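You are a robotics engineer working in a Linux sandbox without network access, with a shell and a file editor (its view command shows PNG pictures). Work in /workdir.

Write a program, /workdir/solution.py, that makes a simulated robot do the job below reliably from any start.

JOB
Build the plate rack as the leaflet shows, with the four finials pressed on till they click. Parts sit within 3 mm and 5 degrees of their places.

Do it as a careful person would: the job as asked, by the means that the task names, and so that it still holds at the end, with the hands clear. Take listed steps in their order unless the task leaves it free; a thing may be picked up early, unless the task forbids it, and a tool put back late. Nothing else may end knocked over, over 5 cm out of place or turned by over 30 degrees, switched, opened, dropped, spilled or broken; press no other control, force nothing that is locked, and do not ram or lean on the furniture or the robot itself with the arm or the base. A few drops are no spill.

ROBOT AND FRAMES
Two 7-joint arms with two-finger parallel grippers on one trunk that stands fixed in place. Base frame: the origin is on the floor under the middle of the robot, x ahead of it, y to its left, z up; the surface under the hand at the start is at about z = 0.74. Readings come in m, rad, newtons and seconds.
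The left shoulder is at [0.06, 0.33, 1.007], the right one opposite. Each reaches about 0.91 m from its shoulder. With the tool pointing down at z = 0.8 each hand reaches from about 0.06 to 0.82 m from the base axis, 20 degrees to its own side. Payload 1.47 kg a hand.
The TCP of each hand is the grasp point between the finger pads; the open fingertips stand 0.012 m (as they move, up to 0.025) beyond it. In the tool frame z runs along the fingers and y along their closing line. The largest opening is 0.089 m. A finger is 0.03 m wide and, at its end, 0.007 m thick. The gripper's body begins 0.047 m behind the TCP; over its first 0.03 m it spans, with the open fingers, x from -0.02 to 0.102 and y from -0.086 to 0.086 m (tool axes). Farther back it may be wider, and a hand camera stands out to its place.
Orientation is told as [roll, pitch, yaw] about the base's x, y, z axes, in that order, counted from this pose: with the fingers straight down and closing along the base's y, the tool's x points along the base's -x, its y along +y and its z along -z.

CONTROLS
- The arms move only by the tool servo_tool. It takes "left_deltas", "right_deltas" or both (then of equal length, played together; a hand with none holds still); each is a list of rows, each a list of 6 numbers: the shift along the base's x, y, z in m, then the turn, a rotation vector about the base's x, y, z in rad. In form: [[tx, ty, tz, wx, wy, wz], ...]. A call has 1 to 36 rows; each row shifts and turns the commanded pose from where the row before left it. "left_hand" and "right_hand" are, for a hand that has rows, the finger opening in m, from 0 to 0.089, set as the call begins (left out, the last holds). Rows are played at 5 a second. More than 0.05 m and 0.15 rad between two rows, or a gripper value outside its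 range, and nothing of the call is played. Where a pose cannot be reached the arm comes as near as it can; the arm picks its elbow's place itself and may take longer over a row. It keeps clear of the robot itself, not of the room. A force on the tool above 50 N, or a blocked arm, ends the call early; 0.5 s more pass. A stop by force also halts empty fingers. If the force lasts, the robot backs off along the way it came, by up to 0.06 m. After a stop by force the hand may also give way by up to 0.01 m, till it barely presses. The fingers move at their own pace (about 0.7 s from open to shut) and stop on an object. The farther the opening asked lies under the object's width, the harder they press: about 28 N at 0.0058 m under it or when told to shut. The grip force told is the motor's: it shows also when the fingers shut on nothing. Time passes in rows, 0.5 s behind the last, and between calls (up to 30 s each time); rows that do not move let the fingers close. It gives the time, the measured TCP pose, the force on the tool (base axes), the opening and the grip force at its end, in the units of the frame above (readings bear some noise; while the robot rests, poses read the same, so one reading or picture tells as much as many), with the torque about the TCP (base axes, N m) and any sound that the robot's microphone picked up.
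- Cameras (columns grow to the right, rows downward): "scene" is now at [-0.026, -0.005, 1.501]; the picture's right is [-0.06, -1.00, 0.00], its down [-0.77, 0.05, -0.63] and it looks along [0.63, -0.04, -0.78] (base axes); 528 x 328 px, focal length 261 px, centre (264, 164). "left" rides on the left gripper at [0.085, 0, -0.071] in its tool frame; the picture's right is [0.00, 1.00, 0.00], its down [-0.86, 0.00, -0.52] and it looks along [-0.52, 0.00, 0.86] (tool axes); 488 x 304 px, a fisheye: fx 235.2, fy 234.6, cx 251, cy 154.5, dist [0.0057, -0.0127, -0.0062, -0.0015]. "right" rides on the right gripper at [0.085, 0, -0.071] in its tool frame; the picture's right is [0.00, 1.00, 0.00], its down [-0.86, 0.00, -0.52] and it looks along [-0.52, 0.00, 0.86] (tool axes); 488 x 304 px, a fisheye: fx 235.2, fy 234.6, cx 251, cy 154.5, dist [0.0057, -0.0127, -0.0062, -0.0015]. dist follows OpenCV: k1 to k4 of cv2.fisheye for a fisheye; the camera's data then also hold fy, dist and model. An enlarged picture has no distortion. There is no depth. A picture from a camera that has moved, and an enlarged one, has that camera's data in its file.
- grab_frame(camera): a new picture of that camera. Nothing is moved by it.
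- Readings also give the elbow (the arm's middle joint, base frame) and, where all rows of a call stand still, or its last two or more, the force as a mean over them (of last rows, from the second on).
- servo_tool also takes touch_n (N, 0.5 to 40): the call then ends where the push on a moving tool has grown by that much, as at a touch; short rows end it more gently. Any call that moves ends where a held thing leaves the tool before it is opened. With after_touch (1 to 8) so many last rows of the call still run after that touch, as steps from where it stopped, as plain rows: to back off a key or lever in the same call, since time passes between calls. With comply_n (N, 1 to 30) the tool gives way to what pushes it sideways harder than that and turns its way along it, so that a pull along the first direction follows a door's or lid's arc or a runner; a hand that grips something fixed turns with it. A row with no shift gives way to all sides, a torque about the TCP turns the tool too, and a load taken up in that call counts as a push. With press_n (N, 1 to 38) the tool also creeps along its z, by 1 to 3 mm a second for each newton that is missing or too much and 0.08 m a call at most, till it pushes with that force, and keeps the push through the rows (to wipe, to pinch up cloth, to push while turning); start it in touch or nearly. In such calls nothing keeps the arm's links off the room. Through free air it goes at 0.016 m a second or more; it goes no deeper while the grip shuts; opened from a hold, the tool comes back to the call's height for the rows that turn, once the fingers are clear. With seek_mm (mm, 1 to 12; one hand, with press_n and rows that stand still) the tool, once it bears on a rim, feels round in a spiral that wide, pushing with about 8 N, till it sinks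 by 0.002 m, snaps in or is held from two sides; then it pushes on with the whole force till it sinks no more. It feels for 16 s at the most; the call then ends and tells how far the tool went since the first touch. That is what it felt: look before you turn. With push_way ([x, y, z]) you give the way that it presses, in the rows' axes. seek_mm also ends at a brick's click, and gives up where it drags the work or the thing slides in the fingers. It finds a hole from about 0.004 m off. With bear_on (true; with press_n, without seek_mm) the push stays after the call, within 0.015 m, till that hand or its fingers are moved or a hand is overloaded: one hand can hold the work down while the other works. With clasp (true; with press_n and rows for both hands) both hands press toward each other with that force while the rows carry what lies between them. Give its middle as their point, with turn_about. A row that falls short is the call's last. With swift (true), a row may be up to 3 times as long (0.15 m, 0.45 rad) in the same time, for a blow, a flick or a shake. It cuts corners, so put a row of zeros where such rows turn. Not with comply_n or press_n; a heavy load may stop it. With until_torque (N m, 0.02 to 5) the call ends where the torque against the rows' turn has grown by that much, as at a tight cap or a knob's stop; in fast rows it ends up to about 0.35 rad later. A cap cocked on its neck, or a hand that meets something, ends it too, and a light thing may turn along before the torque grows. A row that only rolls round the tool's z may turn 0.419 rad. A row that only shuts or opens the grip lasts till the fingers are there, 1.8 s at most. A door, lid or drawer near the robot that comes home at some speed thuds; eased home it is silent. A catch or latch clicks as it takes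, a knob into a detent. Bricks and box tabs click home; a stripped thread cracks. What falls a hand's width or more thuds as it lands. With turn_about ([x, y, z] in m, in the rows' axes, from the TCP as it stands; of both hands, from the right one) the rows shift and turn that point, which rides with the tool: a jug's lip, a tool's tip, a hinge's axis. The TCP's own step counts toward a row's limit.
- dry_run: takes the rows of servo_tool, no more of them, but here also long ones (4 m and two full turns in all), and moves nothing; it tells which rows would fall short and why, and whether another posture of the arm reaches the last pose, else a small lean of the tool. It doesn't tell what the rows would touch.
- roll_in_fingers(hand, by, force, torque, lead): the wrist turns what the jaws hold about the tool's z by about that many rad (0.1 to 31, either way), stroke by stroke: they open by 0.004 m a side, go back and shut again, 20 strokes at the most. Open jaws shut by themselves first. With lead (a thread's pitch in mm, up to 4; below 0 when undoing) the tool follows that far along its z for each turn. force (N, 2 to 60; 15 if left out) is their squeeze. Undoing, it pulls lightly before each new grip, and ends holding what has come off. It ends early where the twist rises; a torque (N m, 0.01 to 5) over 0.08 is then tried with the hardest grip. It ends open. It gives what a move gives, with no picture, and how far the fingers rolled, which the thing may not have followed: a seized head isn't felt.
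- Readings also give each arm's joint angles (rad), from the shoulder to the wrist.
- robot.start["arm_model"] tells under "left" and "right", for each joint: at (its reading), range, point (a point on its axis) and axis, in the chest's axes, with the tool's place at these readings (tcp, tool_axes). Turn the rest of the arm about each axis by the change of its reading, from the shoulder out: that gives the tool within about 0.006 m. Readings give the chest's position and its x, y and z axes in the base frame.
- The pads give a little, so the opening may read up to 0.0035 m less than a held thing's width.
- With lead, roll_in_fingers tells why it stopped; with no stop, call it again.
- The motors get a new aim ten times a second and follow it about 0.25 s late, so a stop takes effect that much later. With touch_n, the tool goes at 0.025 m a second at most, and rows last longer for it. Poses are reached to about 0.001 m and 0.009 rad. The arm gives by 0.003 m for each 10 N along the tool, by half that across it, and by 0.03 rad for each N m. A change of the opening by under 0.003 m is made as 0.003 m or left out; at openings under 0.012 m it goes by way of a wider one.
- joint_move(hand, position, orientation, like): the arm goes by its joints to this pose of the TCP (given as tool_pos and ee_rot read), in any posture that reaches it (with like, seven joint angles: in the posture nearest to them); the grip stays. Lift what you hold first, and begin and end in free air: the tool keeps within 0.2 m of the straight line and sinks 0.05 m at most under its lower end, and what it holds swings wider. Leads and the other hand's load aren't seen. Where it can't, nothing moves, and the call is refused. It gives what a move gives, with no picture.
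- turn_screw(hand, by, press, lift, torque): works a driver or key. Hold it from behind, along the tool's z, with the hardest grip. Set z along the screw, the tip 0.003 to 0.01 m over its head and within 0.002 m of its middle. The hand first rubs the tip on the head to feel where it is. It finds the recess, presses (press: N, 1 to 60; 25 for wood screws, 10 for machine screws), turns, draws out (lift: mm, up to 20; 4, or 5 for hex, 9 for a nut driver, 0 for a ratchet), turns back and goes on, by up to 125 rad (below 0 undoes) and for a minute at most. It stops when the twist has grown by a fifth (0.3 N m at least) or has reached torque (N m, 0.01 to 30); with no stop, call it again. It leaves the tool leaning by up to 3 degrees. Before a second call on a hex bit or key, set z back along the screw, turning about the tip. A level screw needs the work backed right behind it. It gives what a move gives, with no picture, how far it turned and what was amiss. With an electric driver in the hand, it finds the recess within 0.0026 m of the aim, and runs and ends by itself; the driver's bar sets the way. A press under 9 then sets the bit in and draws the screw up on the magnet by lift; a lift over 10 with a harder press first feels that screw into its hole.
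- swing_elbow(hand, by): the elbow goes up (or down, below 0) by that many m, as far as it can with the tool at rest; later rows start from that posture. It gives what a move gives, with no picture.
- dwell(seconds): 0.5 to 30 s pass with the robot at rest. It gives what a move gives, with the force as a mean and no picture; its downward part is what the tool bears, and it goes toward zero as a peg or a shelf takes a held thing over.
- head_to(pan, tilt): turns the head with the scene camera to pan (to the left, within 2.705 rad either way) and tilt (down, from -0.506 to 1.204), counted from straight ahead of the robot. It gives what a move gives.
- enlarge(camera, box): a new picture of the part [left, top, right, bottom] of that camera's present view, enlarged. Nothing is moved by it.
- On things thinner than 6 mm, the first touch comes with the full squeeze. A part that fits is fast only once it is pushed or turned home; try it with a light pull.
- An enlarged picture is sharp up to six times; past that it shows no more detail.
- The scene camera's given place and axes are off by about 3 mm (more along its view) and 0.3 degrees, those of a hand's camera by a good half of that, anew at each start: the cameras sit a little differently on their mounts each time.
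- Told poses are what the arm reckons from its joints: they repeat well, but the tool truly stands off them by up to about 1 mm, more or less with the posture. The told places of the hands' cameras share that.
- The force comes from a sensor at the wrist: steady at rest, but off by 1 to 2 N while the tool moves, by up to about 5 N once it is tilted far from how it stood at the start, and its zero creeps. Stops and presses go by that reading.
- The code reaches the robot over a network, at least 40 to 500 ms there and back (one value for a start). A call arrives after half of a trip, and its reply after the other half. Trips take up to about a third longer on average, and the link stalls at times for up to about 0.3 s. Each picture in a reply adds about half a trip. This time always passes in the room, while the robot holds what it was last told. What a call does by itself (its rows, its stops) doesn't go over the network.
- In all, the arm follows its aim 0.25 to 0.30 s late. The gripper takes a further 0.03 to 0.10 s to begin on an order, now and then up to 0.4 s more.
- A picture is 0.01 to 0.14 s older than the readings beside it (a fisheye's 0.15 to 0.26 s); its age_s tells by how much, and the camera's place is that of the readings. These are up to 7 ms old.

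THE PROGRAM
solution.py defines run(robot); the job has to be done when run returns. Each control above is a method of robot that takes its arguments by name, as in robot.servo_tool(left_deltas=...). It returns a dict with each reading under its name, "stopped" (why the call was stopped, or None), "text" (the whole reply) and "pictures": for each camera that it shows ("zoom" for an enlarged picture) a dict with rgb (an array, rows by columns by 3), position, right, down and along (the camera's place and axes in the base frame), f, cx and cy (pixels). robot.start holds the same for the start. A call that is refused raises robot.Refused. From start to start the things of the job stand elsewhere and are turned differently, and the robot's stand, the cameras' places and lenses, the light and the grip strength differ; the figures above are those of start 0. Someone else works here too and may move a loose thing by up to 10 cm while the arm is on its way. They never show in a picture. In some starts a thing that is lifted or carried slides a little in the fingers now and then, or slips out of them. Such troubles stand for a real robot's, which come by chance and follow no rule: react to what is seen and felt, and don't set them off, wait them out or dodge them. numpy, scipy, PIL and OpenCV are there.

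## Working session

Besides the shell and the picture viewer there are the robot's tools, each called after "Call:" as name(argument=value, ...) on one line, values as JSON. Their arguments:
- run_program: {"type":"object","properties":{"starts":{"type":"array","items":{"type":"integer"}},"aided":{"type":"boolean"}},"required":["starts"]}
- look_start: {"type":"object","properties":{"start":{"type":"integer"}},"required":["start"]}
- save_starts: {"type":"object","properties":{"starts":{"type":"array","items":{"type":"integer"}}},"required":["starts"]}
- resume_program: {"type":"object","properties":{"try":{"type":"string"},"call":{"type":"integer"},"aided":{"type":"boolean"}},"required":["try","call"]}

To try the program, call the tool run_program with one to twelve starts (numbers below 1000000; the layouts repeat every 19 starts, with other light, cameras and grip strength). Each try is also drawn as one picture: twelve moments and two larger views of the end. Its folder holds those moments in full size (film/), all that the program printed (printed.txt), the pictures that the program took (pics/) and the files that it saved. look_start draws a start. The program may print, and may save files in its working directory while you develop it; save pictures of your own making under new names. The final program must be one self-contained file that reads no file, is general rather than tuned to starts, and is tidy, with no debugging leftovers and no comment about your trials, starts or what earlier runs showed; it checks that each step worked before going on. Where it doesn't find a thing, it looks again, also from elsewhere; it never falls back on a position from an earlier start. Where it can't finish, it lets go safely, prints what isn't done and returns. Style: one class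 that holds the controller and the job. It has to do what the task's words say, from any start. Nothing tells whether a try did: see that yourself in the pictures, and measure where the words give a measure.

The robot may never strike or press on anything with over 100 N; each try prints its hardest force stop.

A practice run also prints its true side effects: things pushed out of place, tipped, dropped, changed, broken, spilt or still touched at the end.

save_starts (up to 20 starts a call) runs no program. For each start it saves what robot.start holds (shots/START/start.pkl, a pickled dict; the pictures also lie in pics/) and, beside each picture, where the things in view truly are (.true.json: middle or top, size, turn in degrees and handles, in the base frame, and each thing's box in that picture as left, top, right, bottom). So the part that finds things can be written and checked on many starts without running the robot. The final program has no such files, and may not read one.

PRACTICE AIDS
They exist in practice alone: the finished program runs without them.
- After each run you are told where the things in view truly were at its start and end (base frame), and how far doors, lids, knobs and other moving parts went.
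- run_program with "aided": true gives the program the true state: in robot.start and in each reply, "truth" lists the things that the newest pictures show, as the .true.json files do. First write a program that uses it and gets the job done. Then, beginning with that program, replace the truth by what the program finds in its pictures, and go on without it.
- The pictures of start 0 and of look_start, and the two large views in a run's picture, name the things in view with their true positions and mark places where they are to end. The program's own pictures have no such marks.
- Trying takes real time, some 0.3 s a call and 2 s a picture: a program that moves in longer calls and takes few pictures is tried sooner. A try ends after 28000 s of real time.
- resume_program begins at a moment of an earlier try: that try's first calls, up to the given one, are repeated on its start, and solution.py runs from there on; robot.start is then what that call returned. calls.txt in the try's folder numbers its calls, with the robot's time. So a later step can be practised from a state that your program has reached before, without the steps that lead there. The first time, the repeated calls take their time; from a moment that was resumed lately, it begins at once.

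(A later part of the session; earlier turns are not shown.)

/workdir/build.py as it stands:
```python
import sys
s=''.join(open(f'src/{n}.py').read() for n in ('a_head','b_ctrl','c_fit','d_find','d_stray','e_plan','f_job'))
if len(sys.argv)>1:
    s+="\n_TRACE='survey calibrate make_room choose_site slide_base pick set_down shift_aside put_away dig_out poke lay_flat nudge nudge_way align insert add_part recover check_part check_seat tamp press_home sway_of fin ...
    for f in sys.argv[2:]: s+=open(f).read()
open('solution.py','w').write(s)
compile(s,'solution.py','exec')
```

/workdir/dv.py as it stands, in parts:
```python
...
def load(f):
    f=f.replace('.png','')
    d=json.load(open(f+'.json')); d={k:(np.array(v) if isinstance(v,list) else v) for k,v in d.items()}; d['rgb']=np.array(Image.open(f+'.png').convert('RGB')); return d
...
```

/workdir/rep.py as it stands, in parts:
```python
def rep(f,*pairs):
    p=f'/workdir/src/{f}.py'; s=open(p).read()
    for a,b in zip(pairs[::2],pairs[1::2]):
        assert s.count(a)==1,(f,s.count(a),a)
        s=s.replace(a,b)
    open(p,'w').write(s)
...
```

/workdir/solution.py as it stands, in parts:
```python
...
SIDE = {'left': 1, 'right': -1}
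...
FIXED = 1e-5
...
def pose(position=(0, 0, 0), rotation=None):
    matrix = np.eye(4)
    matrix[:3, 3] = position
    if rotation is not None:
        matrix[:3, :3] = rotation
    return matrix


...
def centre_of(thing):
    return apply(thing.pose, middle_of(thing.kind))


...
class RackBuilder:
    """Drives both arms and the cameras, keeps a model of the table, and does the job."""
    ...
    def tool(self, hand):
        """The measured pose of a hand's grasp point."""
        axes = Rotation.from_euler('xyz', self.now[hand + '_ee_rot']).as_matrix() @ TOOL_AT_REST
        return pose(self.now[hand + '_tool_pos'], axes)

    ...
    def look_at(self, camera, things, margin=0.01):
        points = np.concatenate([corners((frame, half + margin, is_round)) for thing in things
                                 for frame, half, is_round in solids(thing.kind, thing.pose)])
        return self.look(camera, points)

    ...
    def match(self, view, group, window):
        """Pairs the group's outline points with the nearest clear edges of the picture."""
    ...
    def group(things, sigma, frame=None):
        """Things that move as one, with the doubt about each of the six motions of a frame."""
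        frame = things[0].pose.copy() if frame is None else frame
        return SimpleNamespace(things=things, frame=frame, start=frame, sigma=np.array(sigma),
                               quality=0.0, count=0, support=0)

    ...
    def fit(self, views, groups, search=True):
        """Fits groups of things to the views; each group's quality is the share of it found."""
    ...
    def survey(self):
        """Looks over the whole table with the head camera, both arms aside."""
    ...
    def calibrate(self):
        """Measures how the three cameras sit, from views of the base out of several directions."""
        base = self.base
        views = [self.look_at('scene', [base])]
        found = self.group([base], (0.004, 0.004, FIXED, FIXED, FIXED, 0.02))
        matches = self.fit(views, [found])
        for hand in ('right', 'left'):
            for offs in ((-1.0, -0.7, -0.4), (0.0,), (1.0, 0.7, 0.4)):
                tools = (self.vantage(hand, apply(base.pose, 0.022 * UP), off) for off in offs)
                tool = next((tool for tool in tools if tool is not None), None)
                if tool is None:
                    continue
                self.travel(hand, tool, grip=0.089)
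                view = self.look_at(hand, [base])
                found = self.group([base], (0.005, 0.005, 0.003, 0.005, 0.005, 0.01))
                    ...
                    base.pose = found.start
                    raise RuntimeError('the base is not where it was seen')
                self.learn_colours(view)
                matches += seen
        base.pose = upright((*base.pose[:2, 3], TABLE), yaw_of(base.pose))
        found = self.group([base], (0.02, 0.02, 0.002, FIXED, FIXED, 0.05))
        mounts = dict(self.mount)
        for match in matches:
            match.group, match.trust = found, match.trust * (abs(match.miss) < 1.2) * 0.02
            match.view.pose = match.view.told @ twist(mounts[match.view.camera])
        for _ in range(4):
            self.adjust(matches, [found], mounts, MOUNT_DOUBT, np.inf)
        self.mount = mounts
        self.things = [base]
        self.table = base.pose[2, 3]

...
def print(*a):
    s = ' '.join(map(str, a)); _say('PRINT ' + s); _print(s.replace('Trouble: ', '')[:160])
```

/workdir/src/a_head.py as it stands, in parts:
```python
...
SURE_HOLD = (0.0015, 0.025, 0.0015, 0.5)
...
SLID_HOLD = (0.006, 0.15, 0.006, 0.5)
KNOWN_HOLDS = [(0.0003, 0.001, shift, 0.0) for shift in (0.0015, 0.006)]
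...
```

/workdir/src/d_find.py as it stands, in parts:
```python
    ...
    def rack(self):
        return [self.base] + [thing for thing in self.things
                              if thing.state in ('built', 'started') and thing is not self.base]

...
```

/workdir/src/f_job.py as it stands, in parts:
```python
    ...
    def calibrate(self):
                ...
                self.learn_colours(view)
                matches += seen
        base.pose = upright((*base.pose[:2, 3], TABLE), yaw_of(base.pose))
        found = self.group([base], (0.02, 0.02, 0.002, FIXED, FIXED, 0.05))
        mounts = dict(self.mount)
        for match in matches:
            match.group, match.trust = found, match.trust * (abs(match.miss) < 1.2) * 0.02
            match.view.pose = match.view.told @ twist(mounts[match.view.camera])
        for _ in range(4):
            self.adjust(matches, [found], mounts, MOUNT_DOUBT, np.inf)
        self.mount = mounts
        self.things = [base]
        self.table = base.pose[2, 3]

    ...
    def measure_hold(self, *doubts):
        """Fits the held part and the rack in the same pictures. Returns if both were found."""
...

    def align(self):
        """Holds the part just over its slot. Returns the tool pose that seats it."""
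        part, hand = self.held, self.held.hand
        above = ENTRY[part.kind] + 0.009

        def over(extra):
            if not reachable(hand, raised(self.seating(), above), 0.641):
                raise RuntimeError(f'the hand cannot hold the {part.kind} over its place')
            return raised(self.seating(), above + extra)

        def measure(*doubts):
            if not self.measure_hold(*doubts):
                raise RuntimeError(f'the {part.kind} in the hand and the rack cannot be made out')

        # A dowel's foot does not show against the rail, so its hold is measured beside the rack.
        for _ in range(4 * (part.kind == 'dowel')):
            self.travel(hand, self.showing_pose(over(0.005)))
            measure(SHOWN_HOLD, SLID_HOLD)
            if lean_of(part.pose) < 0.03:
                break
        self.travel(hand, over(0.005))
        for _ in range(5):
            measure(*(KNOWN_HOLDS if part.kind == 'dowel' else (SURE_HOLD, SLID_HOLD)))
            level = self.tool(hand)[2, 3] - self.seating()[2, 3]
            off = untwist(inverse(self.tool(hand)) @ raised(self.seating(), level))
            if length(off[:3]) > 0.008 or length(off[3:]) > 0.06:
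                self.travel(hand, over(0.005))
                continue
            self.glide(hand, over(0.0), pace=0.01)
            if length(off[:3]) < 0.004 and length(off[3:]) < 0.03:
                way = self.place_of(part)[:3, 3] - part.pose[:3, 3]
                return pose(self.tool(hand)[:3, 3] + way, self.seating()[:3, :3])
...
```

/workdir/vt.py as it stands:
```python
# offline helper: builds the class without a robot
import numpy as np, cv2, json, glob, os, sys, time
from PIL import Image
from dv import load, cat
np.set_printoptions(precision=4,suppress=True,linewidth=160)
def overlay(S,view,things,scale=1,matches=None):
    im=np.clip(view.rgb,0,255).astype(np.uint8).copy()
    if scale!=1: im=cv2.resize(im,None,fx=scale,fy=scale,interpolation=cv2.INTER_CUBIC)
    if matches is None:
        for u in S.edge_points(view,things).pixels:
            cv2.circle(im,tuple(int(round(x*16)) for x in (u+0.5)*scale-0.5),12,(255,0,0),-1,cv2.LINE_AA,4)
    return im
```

```bash
cd /workdir && for f in runs/02[4-9]*/trace.txt runs/03*/trace.txt; do echo -n "$(dirname $f | cut -d/ -f2) "; grep -m1 "fit ov001" $f | awk '{printf "%s ", $4}'; grep -m1 "mounts" $f | sed -E "s/.*'scene': (\[[^]]*\]).*/\1/" | tr -d '\n'; echo -n " "; awk '/table .* mounts/{f=1} f&&/fit  base/{print $3,$5,$6,$7; exit}' $f; done; cat src/b_ctrl.py | sed -n 1,110p
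```

```text
024_start76 q0.99 [1.0, -1.3, -1.4, 4.1, 3.0, 0.4] q1.00 d[ 0.1 -1.3
024_start77 q1.00 [-2.3, 2.1, -1.9, -5.9, -7.1, -1.2] q1.00 d[ 0. -1.2
024_start80 q0.96 [-0.2, -0.0, 2.9, -0.4, 0.1, 1.2] q1.00 d[-0.7 2.1 0.
024_start85 q1.00 [0.4, 1.1, -0.7, -3.0, 1.0, -1.1] q1.00 d[ 0.1 -1.6
024_start87 q1.00 [0.6, 0.4, 1.4, -1.6, 1.9, 1.8] q1.00 d[ 0.1 0.9
024_start88 q1.00 [0.3, 0.3, 0.8, -1.1, 0.6, 1.0] q0.99 d[0.7 0.5 0.
024_start89 q1.00 [-0.4, -1.1, -1.2, 3.0, -1.1, 0.3] q1.00 d[-0.1 -0.4 -0.
024_start92 q1.00 [-0.7, 1.2, -2.1, -2.8, -2.1, -1.6] q1.00 d[ 0. -1.5
024_start94 q1.00 [-0.6, 0.4, -1.2, -0.8, -1.9, -0.9] q1.00 d[-0. -0.7 -0.
024_start97 q1.00 [1.3, -1.2, 1.4, 2.9, 3.6, -0.3] q0.99 d[-0. 1.3 0.
025_start100 q1.00 [0.4, 0.5, -0.5, -1.2, 0.9, -0.7] q1.00 d[ 0. -0.8
025_start101 q0.99 [-0.5, 0.1, 1.4, -0.4, -1.2, -0.8] q0.99 d[-0.2 1.1 0.
025_start102 q1.00 [0.6, 1.2, -4.1, -2.9, 1.3, 0.1] q1.00 d[ 0.2 -2.
025_start103 q1.00 [0.5, -0.7, 1.7, 1.6, 1.3, -0.3] q1.00 d[-0.1 1.3 0.
025_start104 q1.00 [-1.3, -0.5, -2.1, 1.7, -4.2, 0.4] q1.00 d[-0.1 -0.8 -0.
025_start105 q0.83 [-0.2, -1.5, -1.6, 4.8, -0.7, -0.7] q1.00 d[-0.4 -2.6 -0.
025_start108 q1.00 [-1.5, -0.8, 1.4, 1.9, -3.7, 0.8] q1.00 d[-0.1 1.1 0.
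025_start110 q1.00 [0.4, 0.8, -2.8, -1.8, 0.7, -0.3] q1.00 d[ 0.5 -2.5
026_start114 q0.96 [0.2, -2.2, -1.6, 6.5, 0.4, -1.8] q1.00 d[-0.1 -1.2 -0.
026_start115 q0.99 [0.8, -0.7, -1.5, 2.5, 2.1, 0.2] q1.00 d[ 0.3 -2.2
026_start116 q0.99 [-0.8, 0.2, -3.0, -0.1, -2.2, 0.0] q1.00 d[ 0.2 -2.5
026_start117 q1.00 [-2.1, 1.4, -1.0, -3.5, -5.5, 0.1] q1.00 d[-0.5 -1.6 -0.
026_start118 q1.00 [0.9, 0.3, 0.8, -0.8, 2.7, -0.8] q1.00 d[-0.1 0. 0.
026_start119 q1.00 [-1.0, -0.6, 1.3, 1.4, -2.7, 0.6] q1.00 d[0.2 1.5 0.
026_start120 q1.00 [-0.5, -1.7, -0.1, 4.8, -1.4, 1.1] q0.99 d[-0.1 0.8 0.
026_start121 q1.00 [0.4, 1.4, 1.2, -4.2, 1.2, 0.6] q1.00 d[-0.1 0.9 0.
027_start122 q1.00 [-1.1, -0.0, 0.8, -0.1, -2.9, -0.2] q1.00 d[-0.5 1. 0.
027_start123 q1.00 [-0.9, 1.3, -1.6, -3.4, -2.8, -1.9] q1.00 d[-0.1 -1.5 -0.
027_start124 q1.00 [-0.4, -0.2, -1.0, 0.7, -1.3, 1.3] q1.00 d[ 0. -1.
027_start125 q1.00 [-0.4, -0.3, -0.5, 1.3, -1.1, -2.3] q1.00 d[-0.4 -0.3 0.
027_start126 q0.99 [1.2, 1.2, 2.2, -3.6, 3.1, -0.7] q0.99 d[ 0.7 1.
027_start127 q1.00 [0.9, 0.2, -1.0, -0.3, 2.2, -0.8] q1.00 d[ 0.3 -0.7
027_start128 q1.00 [0.1, 0.9, -3.4, -1.4, 0.3, 2.4] q1.00 d[ 0.6 -2.8
027_start129 q0.99 [-0.1, -1.0, -2.2, 2.9, -0.4, 0.9] q0.99 d[ 0.2 -1.5
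028_start130 q1.00 [-0.1, 1.1, -1.8, -2.5, -0.3, 0.2] q1.00 d[ 0. -2.3
028_start131 q1.00 [-0.4, -1.2, -0.1, 3.2, -1.2, -0.5] q0.98 d[ 0. 0.1
028_start132 q1.00 [0.2, -0.1, -0.7, 0.7, 0.8, -0.3] q1.00 d[-0.3 -0.9 -0.
028_start133 q0.99 [-1.4, 0.8, -3.1, -1.9, -4.0, 0.3] q1.00 d[-0.1 -2.9 -0.
028_start134 q0.83 [0.8, -0.9, -1.7, 3.2, 2.2, 0.7] q0.99 d[ 0.6 -4.9
028_start135 q1.00 [-1.0, -0.4, 0.5, 1.2, -2.9, 0.3] q0.99 d[-0.2 0.5 0.
028_start136 q1.00 [0.6, -0.4, -1.3, 1.2, 1.8, 0.9] q1.00 d[-0.1 -0.8 -0.
028_start137 q1.00 [-1.1, 0.9, -2.2, -2.3, -3.5, -2.5] q1.00 d[ 0.1 -1.3
028_start138 q1.00 [-0.3, 0.7, 1.2, -2.2, -0.8, 0.4] q1.00 d[ 0.1 0.6
028_start139 q0.99 [0.5, -0.7, 2.1, 1.7, 1.9, 2.6] q1.00 d[-0.1 1.1 0.
029_start136 q1.00 [0.6, -0.4, -1.2, 1.2, 2.0, 1.0] q1.00 d[-0.1 -0.7 -0.
029_start8 q1.00 [0.3, 0.5, -1.7, -1.0, 0.6, -1.0] q1.00 d[ 0.1 -1.2
032_start140 q0.74 [-1.4, -0.5, -2.2, 2.0, -3.8, -0.3] q0.99 d[-0.3 -4.8 -0.


class RackBuilder:
    """Drives both arms and the cameras, keeps a model of the table, and does the job."""

    def __init__(self, robot):
        self.robot = robot
        self.troubles = (RuntimeError, ValueError, robot.Refused)
        self.now = dict(robot.start)
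        self.lens = dict(robot.start['pictures'])
        self.aim = {hand: self.tool(hand) for hand in SIDE}
        self.eye = {hand: inverse(self.tool(hand)) @ self.told_pose(self.lens[hand]) for hand in SIDE}
        self.mount = {camera: np.zeros(6) for camera in MOUNT_DOUBT}
        self.palette = {}
        self.random = np.random.default_rng(0)
        self.table = TABLE
        self.table_edge = 0.0
        self.table_top = None
        self.bare = None
        self.top = None
        self.last_seen = {}
        self.lost = set()
        self.unrest = 0.0
        self.shunned = []
        self.skins = {}
        self.ball_holds = {}
        self.site = None
        self.things = []
        self.base = None
        self.held = None
        self.clicked = False
        self.working = None

    # ------------------------------------------------------------------ moving

    def call(self, control, **arguments):
        reply = getattr(self.robot, control)(**arguments)
        self.now.update(reply)
        self.clicked |= any(sound in reply['text'] for sound in ('snap', 'click'))
        return reply

    def tool(self, hand):
        """The measured pose of a hand's grasp point."""
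        axes = Rotation.from_euler('xyz', self.now[hand + '_ee_rot']).as_matrix() @ TOOL_AT_REST
        return pose(self.now[hand + '_tool_pos'], axes)

    def opening(self, hand):
        return self.now[hand + '_opening']

    def holds(self, hand):
        return self.held is not None and self.held.hand == hand

    def force(self, hand):
        return np.array(self.now[hand + '_ft_force'])

    def move(self, hand, *legs, grip=None, rest=0, **options):
        """Plays legs of (goal, step length). Returns why it stopped early, if it did."""
        path = [self.aim[hand]]
        for goal, pace in legs:
            path += between(path[-1], goal, pace)
        path += [path[-1]] * rest
        if grip is not None:
            options[hand + '_hand'] = float(grip)
        for first in range(0, len(path) - 1, 36):
            poses = path[first:first + 37]
            rows = [[*(b[:3, 3] - a[:3, 3]), *untwist(pose((0, 0, 0), b[:3, :3] @ a[:3, :3].T))[3:]]
                    for a, b in zip(poses, poses[1:])]
            reply = self.call('servo_tool', **{hand + '_deltas': np.array(rows).tolist()}, **options)
            self.aim[hand] = poses[-1].copy()
            if reply['stopped']:
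                self.stop_on(hand, poses)
            self.carry(hand)
            if reply['stopped']:
                return reply['stopped']
        return None

    def stop_on(self, hand, poses):
        """Takes the place where the tool was stopped on its way as the commanded pose."""
        tool = self.tool(hand)
        way = [step for a, b in zip(poses, poses[1:]) for step in between(a, b, 0.0003)]
        nearest = min(way, key=lambda step: apart(tool, step))
        self.aim[hand] = nearest if length(nearest[:3, 3] - tool[:3, 3]) < 0.003 else tool

    def carry(self, hand):
        """Keeps a held part with its hand in the model, and notices when it is gone."""
        if not self.holds(hand):
            return
        self.held.pose = self.tool(hand) @ self.held.grip
        if self.opening(hand) < self.held.width / 2 or 'left the tool' in str(self.now['stopped']):
            part, self.held = self.held, None
            self.forget(part)
            raise RuntimeError(f'a {part.kind} slipped out of the fingers')

    def glide(self, hand, *goals, pace=0.04, grip=None, slack=1.0):
        """Moves through free air, comes to rest, and checks that the tool got there."""
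        for _ in range(3):
            stopped = self.move(hand, *[(goal, pace) for goal in goals], grip=grip, rest=2)
            if stopped and 'left the tool' not in stopped:
                raise RuntimeError(f'the {hand} arm was stopped: {stopped}')
            miss = untwist(inverse(goals[-1]) @ self.tool(hand))
            if length(miss[:3]) < 0.0016 * slack and length(miss[3:]) < 0.015 * slack:
                return
            if not stopped:
                goals = goals[-1:]
            self.aim[hand] = self.tool(hand)
        self.shunned.append((hand, goals[-1]))
        raise RuntimeError(f'the {hand} hand did not reach its place')

    def feel(self, hand, *legs, force=4.0):
        """Moves until the tool is pushed back with that force. Returns the way still to go."""
```

```bash
cd /workdir && sed -n 110,200p src/b_ctrl.py; sed -n 200,270p src/d_find.py; grep -n "def hand_screens" -A14 src/*.py; for r in 025_start105 028_start134 028_start133 027_start128; do ls runs/$r/pics 2>/dev/null | wc -l; done; cat rep.py
```

```text
        """Moves until the tool is pushed back with that force. Returns the way still to go."""
        self.move(hand, *legs, touch_n=force)
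        return length(legs[-1][0][:3, 3] - self.tool(hand)[:3, 3])

    def set_grip(self, hand, opening):
        self.move(hand, grip=opening, rest=1)
        if opening > 0 and abs(self.opening(hand) - opening) > 0.003:
            self.move(hand, rest=3)

    def let_go(self, hand, opening):
        part, self.held = self.held, None
        part.state = 'loose'
        self.set_grip(hand, opening)

    @staticmethod
    def rest_pose(hand):
        return pose((0.25, 0.56 * SIDE[hand], 1.05), tool_axes(0.5 * SIDE[hand]))

    def unfold(self, hand):
        """Swings an arm to its side, elbow up and camera outward, if the robot finds a way."""
        for shift in (0, 0, 0), (0.1, 0, 0.08), (0.05, 0.1 * SIDE[hand], 0.15):
            rest = pose(shift) @ self.rest_pose(hand)
            angles = Rotation.from_matrix(rest[:3, :3] @ TOOL_AT_REST).as_euler('xyz')
            with contextlib.suppress(self.robot.Refused):
                self.call('joint_move', hand=hand, position=rest[:3, 3].tolist(),
                          orientation=angles.tolist(), like=JOINTS_AT_REST)
                break
        self.aim[hand] = self.tool(hand)
        self.carry(hand)

    def is_wound(self, hand):
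        """Whether the upper arm or the forearm has rolled far, as they do over many moves."""
        joints = self.now[hand + '_joint angles']
        return abs(joints[2]) > 1.0 or abs(joints[4]) > 1.7

    def use(self, hand):
        """Gives the table to one hand, or to none. An idle or wound arm goes to its side."""
        last = self.working
        if last is not None and (last != hand or (self.held is None and self.is_wound(last))):
            rest = self.rest_pose(last)
            self.move(last, *[(step, 0.04) for step in self.route(last, rest)], rest=2)
            if self.is_wound(last) or apart(self.tool(last), rest) > 0.01:
                self.unfold(last)
        self.working = hand

    # ------------------------------------------------------------------ taking pictures

    @staticmethod
    def told_pose(picture):
        axes = np.array([picture['right'], picture['down'], picture['along']], float).T
        return squared(pose(picture['position'], axes))

    def hand_screens(self, camera):
        """The parts of the robot that can stand in a camera's way."""
        screens = []
        for hand in SIDE:
            tool = self.tool(hand)
            own = hand_solids(tool, self.opening(hand))
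            wrist, elbow = wrist_of(hand, tool), np.array(self.now[hand + '_elbow'])
            wrist_ball = (tool @ pose(-0.25 * UP), np.array([0.06, 0.06, 0.06]), True)
            axes = Rotation.align_vectors([elbow - wrist], [UP])[0].as_matrix()
            forearm = (pose((wrist + elbow) / 2, axes),
                       np.array([0.08, 0.08, length(elbow - wrist) / 2 + 0.05]), True)
            knuckles = [(tool @ pose((0, s * (0.025 + self.opening(hand) / 2), -0.035)),
                         np.array([0.02, 0.022, 0.025]), False) for s in (1, -1)]
            screens += knuckles + (own[:9] if camera == hand else own + [wrist_ball, forearm])
        return screens

    def look(self, camera, points):
        """An enlarged picture that takes in these points."""
        lens = self.lens[camera]
        size = np.array(lens['rgb'].shape[1::-1])
        eye = self.tool(camera) @ self.eye[camera] if camera in SIDE else self.told_pose(lens)
        local = apply(inverse(eye), points)
        off_axis = length(local[:, :2]) + 1e-9
        if camera in SIDE:
            scale, shape = np.arctan2(off_axis, local[:, 2]) / off_axis, np.ones(2)
        else:
            scale, shape = 1 / local[:, 2], size / size[1]
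        pixels = np.clip(lens['f'] * local[:, :2] * scale[:, None] + (lens['cx'], lens['cy']), 0, size)
        half = shape * np.clip((np.ptp(pixels, axis=0) / shape).max() / 2 + 5, 32, size[1] / 2)
        middle = np.clip((pixels.min(0) + pixels.max(0)) / 2, half, size - half)
        box = np.round(np.r_[middle - half, middle + half]).astype(int).tolist()
        return self.view_of(camera, self.robot.enlarge(camera=camera, box=box)['pictures']['zoom'])

    def look_at(self, camera, things, margin=0.01):
        points = np.concatenate([corners((frame, half + margin, is_round)) for thing in things
                                 for frame, half, is_round in solids(thing.kind, thing.pose)])
        return self.look(camera, points)
        self.table_edge = self.along_sight(top, np.array([MAP_X[row], 0, top.level]), self.table)[0] + 0.015
        self.bare = cv2.distanceTransform(table, cv2.DIST_L2, 3) * CELL
        patches = cv2.findContours(np.uint8(self.bare > 0.015), cv2.RETR_EXTERNAL, cv2.CHAIN_APPROX_SIMPLE)[0]
        rim = cv2.convexHull(np.concatenate([p for p in patches if cv2.contourArea(p) * CELL ** 2 > 0.02]))
        inside = cv2.dilate(cv2.fillConvexPoly(np.zeros_like(table), rim, 1), np.ones((11, 11), np.uint8))
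        self.table_top = (inside > 0) & (MAP_X[:, None] > self.table_edge)

    def survey(self):
        """Looks over the whole table with the head camera, both arms aside."""
        self.use(None)
        self.lens['scene'] = self.robot.grab_frame(camera='scene')['pictures']['scene']
        views = [self.view_of('scene', self.lens['scene'])]
        for near, far in ((0.3, 0.62), (0.56, 0.98)):
            for middle in (0.42, 0.0, -0.42):
                views.append(self.look('scene', [(x, middle + y, self.table)
                                                 for x in (near, far) for y in (-0.23, 0.23)]))
        top = self.top_view(views)
        top.views = views[1:]
        self.top = top
        self.map_table(top)
        if self.base is None or not self.refit(top.views, self.rack_group(0.005)):
            self.find_base(top)
        self.check_known(top.views)
        if self.site is None:
            self.find_missing(top)

    def rack(self):
        return [self.base] + [thing for thing in self.things
                              if thing.state in ('built', 'started') and thing is not self.base]

    def rack_group(self, doubt=0.002):
        return self.group(self.rack(), (doubt, doubt, FIXED, FIXED, FIXED, 5 * doubt))

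    def loose_group(self, part):
        """A loose part with the freedom that its way of lying leaves it."""
        if part.kind in BOARDS:
            return self.group([part], (0.006, 0.003, 0.006, 0.08, 0.03, 0.015))
        if part.state == 'stored':
            return self.group([part], (0.0015, 0.0015, 0.0003, 0.008, 0.008, FIXED))
        swing = (0.2 if part.kind == 'finial' else 0.03) if off_kilter(part) else FIXED
        return self.group([part], (0.004, 0.004, FIXED, FIXED, FIXED, swing), pose(centre_of(part)))

    def seat_group(self, part, doubt):
        """A part in its slot, of which only the height is in doubt, and a bar's slope."""
        slope = 5 * doubt if part.kind in BOARDS else 0.003
        return self.group([part], (0.0003, 0.0003, doubt, 0.003, slope, FIXED))

    def refit(self, views, group, need=0.5):
        """Fits a group anew. Returns if it is there, or None if too little of it is in view."""
        poses = [thing.pose for thing in group.things]
        self.fit(views, [group])
        if group.count >= 20 and group.quality > need:
            return True
        for thing, frame in zip(group.things, poses):
            thing.pose = frame
        return False if group.count >= 20 else None

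    def check_known(self, views):
        """Refits what the model holds, and forgets the loose things that are no longer there."""
        for holder in self.all_of('holder'):
            pegs = self.all_of('post', 'dowel', state='stored')
            self.refit(views, self.group([holder] + pegs, (0.004, 0.004, FIXED, FIXED, FIXED, 0.01)))
        if self.all_of('batten'):
            self.refit(views, self.group(self.all_of('batten'), (0.004, 0.004, FIXED, FIXED, FIXED, 0.01)))
        for part in self.all_of(*SLOTS, state='loose'):
            swing = 0.02 if part.kind in BOARDS or off_kilter(part) else FIXED
            slid = self.group([part], (0.004, 0.004, FIXED, FIXED, FIXED, swing), pose(centre_of(part)))
            if self.refit(views, slid, 0.65) is False:
                self.forget(part)
src/b_ctrl.py:162:    def hand_screens(self, camera):
src/b_ctrl.py-163-        """The parts of the robot that can stand in a camera's way."""
src/b_ctrl.py-164-        screens = []
src/b_ctrl.py-165-        for hand in SIDE:
src/b_ctrl.py-166-            tool = self.tool(hand)
src/b_ctrl.py-167-            own = hand_solids(tool, self.opening(hand))
src/b_ctrl.py-168-            wrist, elbow = wrist_of(hand, tool), np.array(self.now[hand + '_elbow'])
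src/b_ctrl.py-169-            wrist_ball = (tool @ pose(-0.25 * UP), np.array([0.06, 0.06, 0.06]), True)
src/b_ctrl.py-170-            axes = Rotation.align_vectors([elbow - wrist], [UP])[0].as_matrix()
src/b_ctrl.py-171-            forearm = (pose((wrist + elbow) / 2, axes),
src/b_ctrl.py-172-                       np.array([0.08, 0.08, length(elbow - wrist) / 2 + 0.05]), True)
src/b_ctrl.py-173-            knuckles = [(tool @ pose((0, s * (0.025 + self.opening(hand) / 2), -0.035)),
src/b_ctrl.py-174-                         np.array([0.02, 0.022, 0.025]), False) for s in (1, -1)]
src/b_ctrl.py-175-            screens += knuckles + (own[:9] if camera == hand else own + [wrist_ball, forearm])
src/b_ctrl.py-176-        return screens
0
0
0
0
def rep(f,*pairs):
    p=f'/workdir/src/{f}.py'; s=open(p).read()
    for a,b in zip(pairs[::2],pairs[1::2]):
        assert s.count(a)==1,(f,s.count(a),a)
        s=s.replace(a,b)
    open(p,'w').write(s)
def cut(f,start,end,new):
    p=f'/workdir/src/{f}.py'; s=open(p).read()
    a=s.index(start); b=s.index(end,a+1) if end else len(s)
    open(p,'w').write(s[:a]+new+s[b:])
```

```bash
cd /workdir && cat > ed23.py <<'E'
from rep import *
rep('f_job',
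"""        views = [self.look_at('scene', [base])]
        found = self.group([base], (0.004, 0.004, FIXED, FIXED, FIXED, 0.02))
        matches = self.fit(views, [found])
""",
"""        # The base may leave the table in this fit, since the head camera's distance is in doubt.
        found = self.group([base], (0.008, 0.008, 0.008, FIXED, FIXED, 0.02))
        matches = self.fit([self.look_at('scene', [base])], [found])
        base.pose = found.start
""",
"""            match.group, match.trust = found, match.trust * (abs(match.miss) < 1.2) * 0.02
""",
"""            weight = 0.02 if match.view.camera in SIDE else 0.3
            match.group, match.trust = found, match.trust * (abs(match.miss) < 1.2) * weight
""")
E
python3 build.py && cp solution.py sol_old.py && python3 ed23.py && python3 build.py && cp solution.py sol_new.py
cat > cal.py <<'E'
import sys, json, glob, pickle, importlib, numpy as np
from PIL import Image
from types import SimpleNamespace
np.set_printoptions(precision=4, suppress=True, linewidth=200)
run = sys.argv[1]
def pic(f):
    d = json.load(open(f)); d['rgb'] = np.array(Image.open(f[:-5] + '.png').convert('RGB')); return d
files = sorted(glob.glob(f'runs/{run}/pics/*.json'), key=lambda f: int(f.split('/')[-1].split('_')[0]))[3:]
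for mod in sys.argv[2:]:
    S = importlib.import_module(mod)
    st = pickle.load(open(sorted(glob.glob(f'runs/{run}/st0*.pkl'))[0], 'rb'))
    q = list(files)
    class R:
        Refused = KeyError
        start = st['now'] | {'pictures': st['lens']}
        def grab_frame(s, camera): return {'pictures': {'scene': pic(q.pop(0))}}
        def enlarge(s, **k): return {'pictures': {'zoom': pic(q.pop(0))}}
    b = S.RackBuilder(R()); b.eye = st['eye']; rest = dict(b.now)
    def travel(hand, tool, **k):
        b.now[hand + '_tool_pos'] = tool[:3, 3]; b.now[hand + '_ee_rot'] = S.Rotation.from_matrix(tool[:3, :3] @ S.TOOL_AT_REST).as_euler('xyz')
    b.travel = travel; b.can_reach = lambda *a: True; b.use = lambda h: b.now.update(rest)
    b.survey(); b.calibrate(); print(mod, 'cal', b.base.pose[:3, 3], (b.mount['scene'] * 1000).round(1))
    b.survey()
    for t in b.things:
        if t.kind in ('base', 'rail', 'strip') or (t.kind == 'post'): print('  ', t.kind, S.centre_of(t))
E
python3 cal.py 032_start140 sol_old sol_new; grep TRUTH runs/032_start140/trace.txt | head -16 | grep -v dowel
```

```text
TRUTH base [0.6   0.065 0.751] y94 t0 [0.74, 0.762]
TRUTH post [0.603 0.469 0.818] y-90 t0 [0.752, 0.884]
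TRUTH post [0.603 0.423 0.818] y-90 t0 [0.752, 0.884]
TRUTH post [0.603 0.377 0.818] y-90 t0 [0.752, 0.884]
TRUTH post [0.603 0.331 0.818] y-90 t0 [0.752, 0.884]
TRUTH rail [ 0.615 -0.123  0.76 ] y0 t0 [0.752, 0.768]
TRUTH strip [ 0.612 -0.242  0.756] y2 t0 [0.752, 0.76]
TRUTH rail [ 0.615 -0.181  0.76 ] y0 t0 [0.752, 0.768]Traceback (most recent call last):
  File "/workdir/cal.py", line 11, in <module>
    st = pickle.load(open(sorted(glob.glob(f'runs/{run}/st0*.pkl'))[0], 'rb'))
AttributeError: Can't get attribute 'Refused' on <module '__main__' from '/workdir/cal.py'>
```

```bash
cd /workdir && sed -i 's/^run = sys.argv\[1\]/class Refused(Exception): pass\nrun = sys.argv[1]/' cal.py && python3 cal.py 032_start140 sol_old sol_new
```

```text
sol_old cal [0.6001 0.0647 0.7393] [-1.3 -0.5 -2.2  2.  -3.8 -0.3]
   base [0.6049 0.0647 0.7503]
   post [0.6053 0.3299 0.8173]
   post [0.6053 0.3759 0.8173]
   post [0.6052 0.4219 0.8173]
   post [0.6052 0.4679 0.8173]
   rail [ 0.6184 -0.1811  0.755 ]
   rail [ 0.6171 -0.1221  0.7565]
   strip [ 0.6214 -0.2454  0.7457]
   strip [ 0.6139 -0.2927  0.7511]
sol_new cal [0.6001 0.0647 0.739 ] [-1.  -0.5 -9.2  2.  -4.  -0.7]
   base [0.6003 0.0647 0.75  ]
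   post [0.6023 0.3309 0.817 ]
   post [0.6022 0.3769 0.817 ]
   post [0.6021 0.4229 0.817 ]
   post [0.602  0.4689 0.817 ]
   rail [ 0.6159 -0.1804  0.7581]
   rail [ 0.6177 -0.125   0.7563]
   strip [ 0.6223 -0.2474  0.7447]
   strip [ 0.6134 -0.2943  0.7516]
```

```bash
cd /workdir && python3 - <<'E'
import re,glob
for kind in ('post','rail','strip','finial'):
    rows=[]
    for f in sorted(glob.glob('runs/02[4-9]*/trace.txt')+glob.glob('runs/03*/trace.txt')):
        q=[float(m.group(1)) for m in re.finditer(r'\| %s q([\d.]+)'%kind,open(f).read())]
        if q: rows.append((min(q),sorted(q)[len(q)//2],f.split('/')[1][4:]))
    rows.sort(); print(kind, ' '.join(f'{a:.2f}/{b:.2f}:{c[5:]}' for a,b,c in rows[:16]))
E
grep -n "| post q" runs/032_start140/trace.txt | cut -c1-150; grep -h "PRINT Trouble" runs/02[4-9]*/trace.txt | sed 's/.*Trouble: //' | sort | uniq -c | sort -rn | head -30
```

```text
post 0.27/0.66:126 0.45/0.53:140 0.45/0.57:118 0.53/0.62:137 0.57/0.73:80 0.57/0.74:121 0.58/0.61:114 0.59/0.72:115 0.60/0.65:136 0.60/0.67:123 0.60/0.67:139 0.61/0.62:132 0.61/0.65:76 0.62/0.63:135 0.62/0.72:87 0.63/0.66:125
rail 0.00/0.89:88 0.58/0.91:132 0.81/0.83:140 0.87/0.94:89 0.88/0.89:121 0.88/0.95:8 0.88/0.96:120 0.89/0.90:105 0.89/0.90:134 0.89/0.93:123 0.90/0.90:85 0.90/0.93:139 0.91/0.92:103 0.91/0.93:115 0.91/0.93:129 0.91/0.94:131
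strip 0.46/0.89:76 0.65/0.96:114 0.68/0.93:137 0.69/0.96:118 0.75/0.90:89 0.82/0.92:122 0.83/0.86:105 0.83/0.89:140 0.84/0.94:127 0.84/0.96:128 0.86/0.96:133 0.87/0.96:108 0.88/0.91:102 0.88/0.91:120 0.89/0.92:92 0.90/0.91:100
finial 0.34/0.81:124 0.59/0.95:129 0.63/0.82:123 0.67/0.87:101 0.72/0.88:115 0.73/0.89:126 0.74/0.84:128 0.76/0.88:133 0.76/0.88:140 0.77/0.87:92 0.77/0.90:127 0.78/0.84:130 0.79/0.87:122 0.80/0.89:105 0.82/0.83:102 0.82/0.87:97
121:      fit ov009 base q0.85 n425 d[ 0.1  3.2 -0.   0.  -0.   1. ] | post q0.48 n186 d[-3.3  0.3 -0.9 -7.1 -0.9 -2.7]
122:      fit ov010 base q0.86 n418 d[ 0.3  4.  -0.   0.  -0.   1.2] | post q0.46 n194 d[-6.9  0.3  0.4 -1.6 47.1 -0.7]
147:      fit ov011 base q0.90 n418 d[-0.   3.6  0.   0.  -0.   0.9] | post q0.48 n202 d[-1.8  0.   3.7 -1.7 10.1 -0.6]
148:      fit ov012 base q0.85 n417 d[ 0.1  4.3  0.   0.  -0.   1.2] | post q0.45 n190 d[-5.5  0.3 -0.5 -0.7 23.7 -0.3]
168:      fit ov013 base q0.99 n306 d[ 2.4  2.8 -0.   0.   0.  -0.3] | post q0.81 n208 d[ 0.7 -0.   2.6  1.2 20.8  0.4]
443:      fit ov141 base q1.00 n68 d[ 0.7 -1.1 -0.   0.  -0.  -0.6] | post q0.71 n171 d[-2.3  0.3  1.2  0.  16.8  0.1]
468:      fit ov145 base q0.77 n469 d[ 0.2 -0.4 -0.  -0.   0.   2.3] | post q0.53 n212 d[ 0.4  0.5 -0.2  2.8 -0.5  0.9]
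493:      fit ov149 base q0.95 n228 d[0.7 0.  0.  0.  0.  0.6] | post q0.62 n181 d[-0.1  0.2  0.5  5.9 -1.9  2.1]
518:      fit ov153 base q0.80 n485 d[ 0.6 -1.2 -0.   0.   0.   1.3] | post q0.60 n204 d[ 0.1  0.5  0.3 10.8 -0.4  3.7]
     56 no hand gets at a finial.
     26 no hand gets at a dowel.
     23 a dowel is nowhere to be seen.
     20 the strip does not sit in its place.
     19 INJ in dowel.
     14 INJ post.
     14 INJ in finial.
     13 the dowel in the hand and the rack cannot be made out.
     11 the right hand did not reach its place.
     11 a finial is not where it was seen.
     10 the left hand did not reach its place.
     10 the dowel does not go down.
     10 INJ dowel.
      8 a dowel slipped out of the fingers.
      8 INJ off finial.
      7 a finial slipped out of the fingers.
      7 a finial is nowhere to be seen.
      7 a dowel is not where it was seen.
      7 INJ rail.
      6 a post slipped out of the fingers.
      6 INJ near finial.
      5 no hand gets at a post.
      5 INJ strip.
      5 INJ hover finial.
      4 the fingers did not close on a strip.
      4 a strip slipped out of the fingers.
      4 a rail slipped out of the fingers.
      3 there is no free way for the left hand.
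      3 the fingers did not close on a dowel.
      3 INJ finial.
```

```bash
cd /workdir && cat > ed24.py <<'E'
from rep import *
rep('f_job',
'''    def align(self):
        """Holds the part just over its slot. Returns the tool pose that seats it."""
''',
'''    def align(self, beside):
        """Holds the part just over its slot. Returns the tool pose that seats it.

        A part that does not show against the rack's wood has its hold measured beside the rack first.
        """
''',
'''        # A dowel's foot does not show against the rail, so its hold is measured beside the rack.
        for _ in range(4 * (part.kind == 'dowel')):
''',
'''        for _ in range(4 * beside):
''',
'''            measure(*(KNOWN_HOLDS if part.kind == 'dowel' else (SURE_HOLD, SLID_HOLD)))
''',
'''            if beside or part.kind != 'post':
                measure(*(KNOWN_HOLDS if beside else (SURE_HOLD, SLID_HOLD)))
            elif not self.measure_hold(SURE_HOLD):
                return self.align(beside=True)
''',
'''        for _ in range(4):
            seated = self.align()
''',
'''        for attempt in range(4):
            seated = self.align(beside=part.kind == 'dowel' or (part.kind == 'post' and attempt > 1))
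''')
E
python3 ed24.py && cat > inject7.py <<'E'


# dev: every second post is measured beside the rack
_align7, _n7 = RackBuilder.align, [0]
def _al7(self, beside):
    if self.held.kind == 'post' and not beside:
        _n7[0] += 1
        beside = _n7[0] % 2 == 0
    return _align7(self, beside=beside)
RackBuilder.align = _al7
E
python3 build.py dev && timeout 550 python3 mock2.py 7 2>&1 | tail -3; python3 build.py dev inject7.py
```

```text
the finial does not sit in its place.
the finial does not sit in its place.
7 25 [0, 0, 0, 0, 0] cpu 14 route 6 max 0.3 521 3757 pl0.1 pl0.0 pl0.0 pl0.0 rl0.1 rr0.1 dl0.1 dl0.0 dl0.0 dl0.0 dl0.0 dl0.0 dl0.0 dl0.0 sr0.5 sr0.0 fr0.0 fr0.0 fr0.2 fr1.0
```

```bash
cd /workdir && cat mock2.py | cut -c1-170 | head -60
```

```text
# mock2.py LAYOUT... : whole job offline with a perfect arm and no pictures (after build.py dev)
import sys,os,pickle,time,glob,json,numpy as np,importlib.util
from types import SimpleNamespace as NS
os.makedirs('/tmp/mock',exist_ok=True)
from vt import load
class R:
    class Refused(Exception): pass
    def __init__(s,st): s.start=st; s.rows=0; s.calls=0
    def servo_tool(s,**k):
        L=s.L; h='left' if 'left_deltas' in k else 'right'; T=s.S.aim[h].copy(); now={}
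        assert 1<=len(k[h+'_deltas'])<=36
        s.calls+=1; s.rows+=len(k[h+'_deltas'])
        for r in k[h+'_deltas']:
            assert np.linalg.norm(r[:3])<=0.0501 and np.linalg.norm(r[3:])<=0.15,r
            T=L.pose(T[:3,3]+r[:3],L.turn(r[3:])@T[:3,:3])
        if h+'_hand' in k: now[h+'_opening']=k[h+'_hand'] or s.S.w
        now.update({h+'_tool_pos':T[:3,3],h+'_ee_rot':L.Rotation.from_matrix(T[:3,:3]@L.TOOL_AT_REST).as_euler('xyz'),'stopped':None,'text':''}); return now
    def joint_move(s,hand,position,orientation,like):
        return {hand+'_tool_pos':position,hand+'_ee_rot':orientation,hand+'_joint angles':like,'stopped':None,'text':''}
for k in sys.argv[1:]:
    os.makedirs(f'/tmp/mock/{k}',exist_ok=True); os.chdir(f'/tmp/mock/{k}')
    spec=importlib.util.spec_from_file_location('sol','/workdir/solution.py'); L=importlib.util.module_from_spec(spec); spec.loader.exec_module(L)
    L._PICKLE=False
    r=R(pickle.load(open(f'/workdir/shots/{k}/start.pkl','rb'))); S=L.RackBuilder(r); r.S=S; r.L=L; S.w=0
    for h in L.SIDE: S.unfold(h)
    f=f'/workdir/data/w2_{k}.pkl'
    if not os.path.exists(f):
        hs=S.hand_screens; S.hand_screens=lambda c:[]
        vs=[S.view_of('scene',load(g)) for g in [f'/workdir/data/s{k}/005_scene.png']+sorted(glob.glob(f'/workdir/data/s{k}/*zoom.png'))]
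        top=S.top_view(vs); top.views=vs[1:]; S.map_table(top); S.find_base(top); S.find_missing(top)
        pickle.dump((S.things,S.bare,S.table_edge,S.table_top),open(f,'wb'))
    S.things,S.bare,S.table_edge,S.table_top=pickle.load(open(f,'rb')); S.base=S.all_of('base')[0]; S.things=[NS(**{**vars(L.thing_at('post',0)),**vars(t)}) for t in S.th
    S.look=lambda *a:NS(); S.survey=lambda:S.use(None)
    def fit(views,groups,**k):
        for g in groups: g.quality,g.count=1,100
    S.fit=fit; S.hunt=lambda kind:print('HUNT',kind)
    pick=S.pick; plans=[]
    def pk(part,goal,plan,aside=False):
        plans.append(f"{part.kind[0]}{'*' if aside else ''}{plan.hand[0]}{plan.cost:.1f}"); S.w=plan.width; pick(part,goal,plan,aside); S.w=0
    S.pick=pk
    route=S.route; rt=[]
    def ro(*a):
        t=time.process_time()
        try: return route(*a)
        finally: rt.append(time.process_time()-t)
    S.route=ro
    t=time.process_time()
    try:
        S.persist(S.make_room); S.assemble()
    except RuntimeError as e: print('FAIL',e)
    print(k,len(S.things),[len(S.open_slots(k)) for k in L.SLOTS],'cpu %.0f route %.0f max %.1f'%(time.process_time()-t,sum(rt),max(rt)),r.calls,r.rows,' '.join(plans),fl
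```

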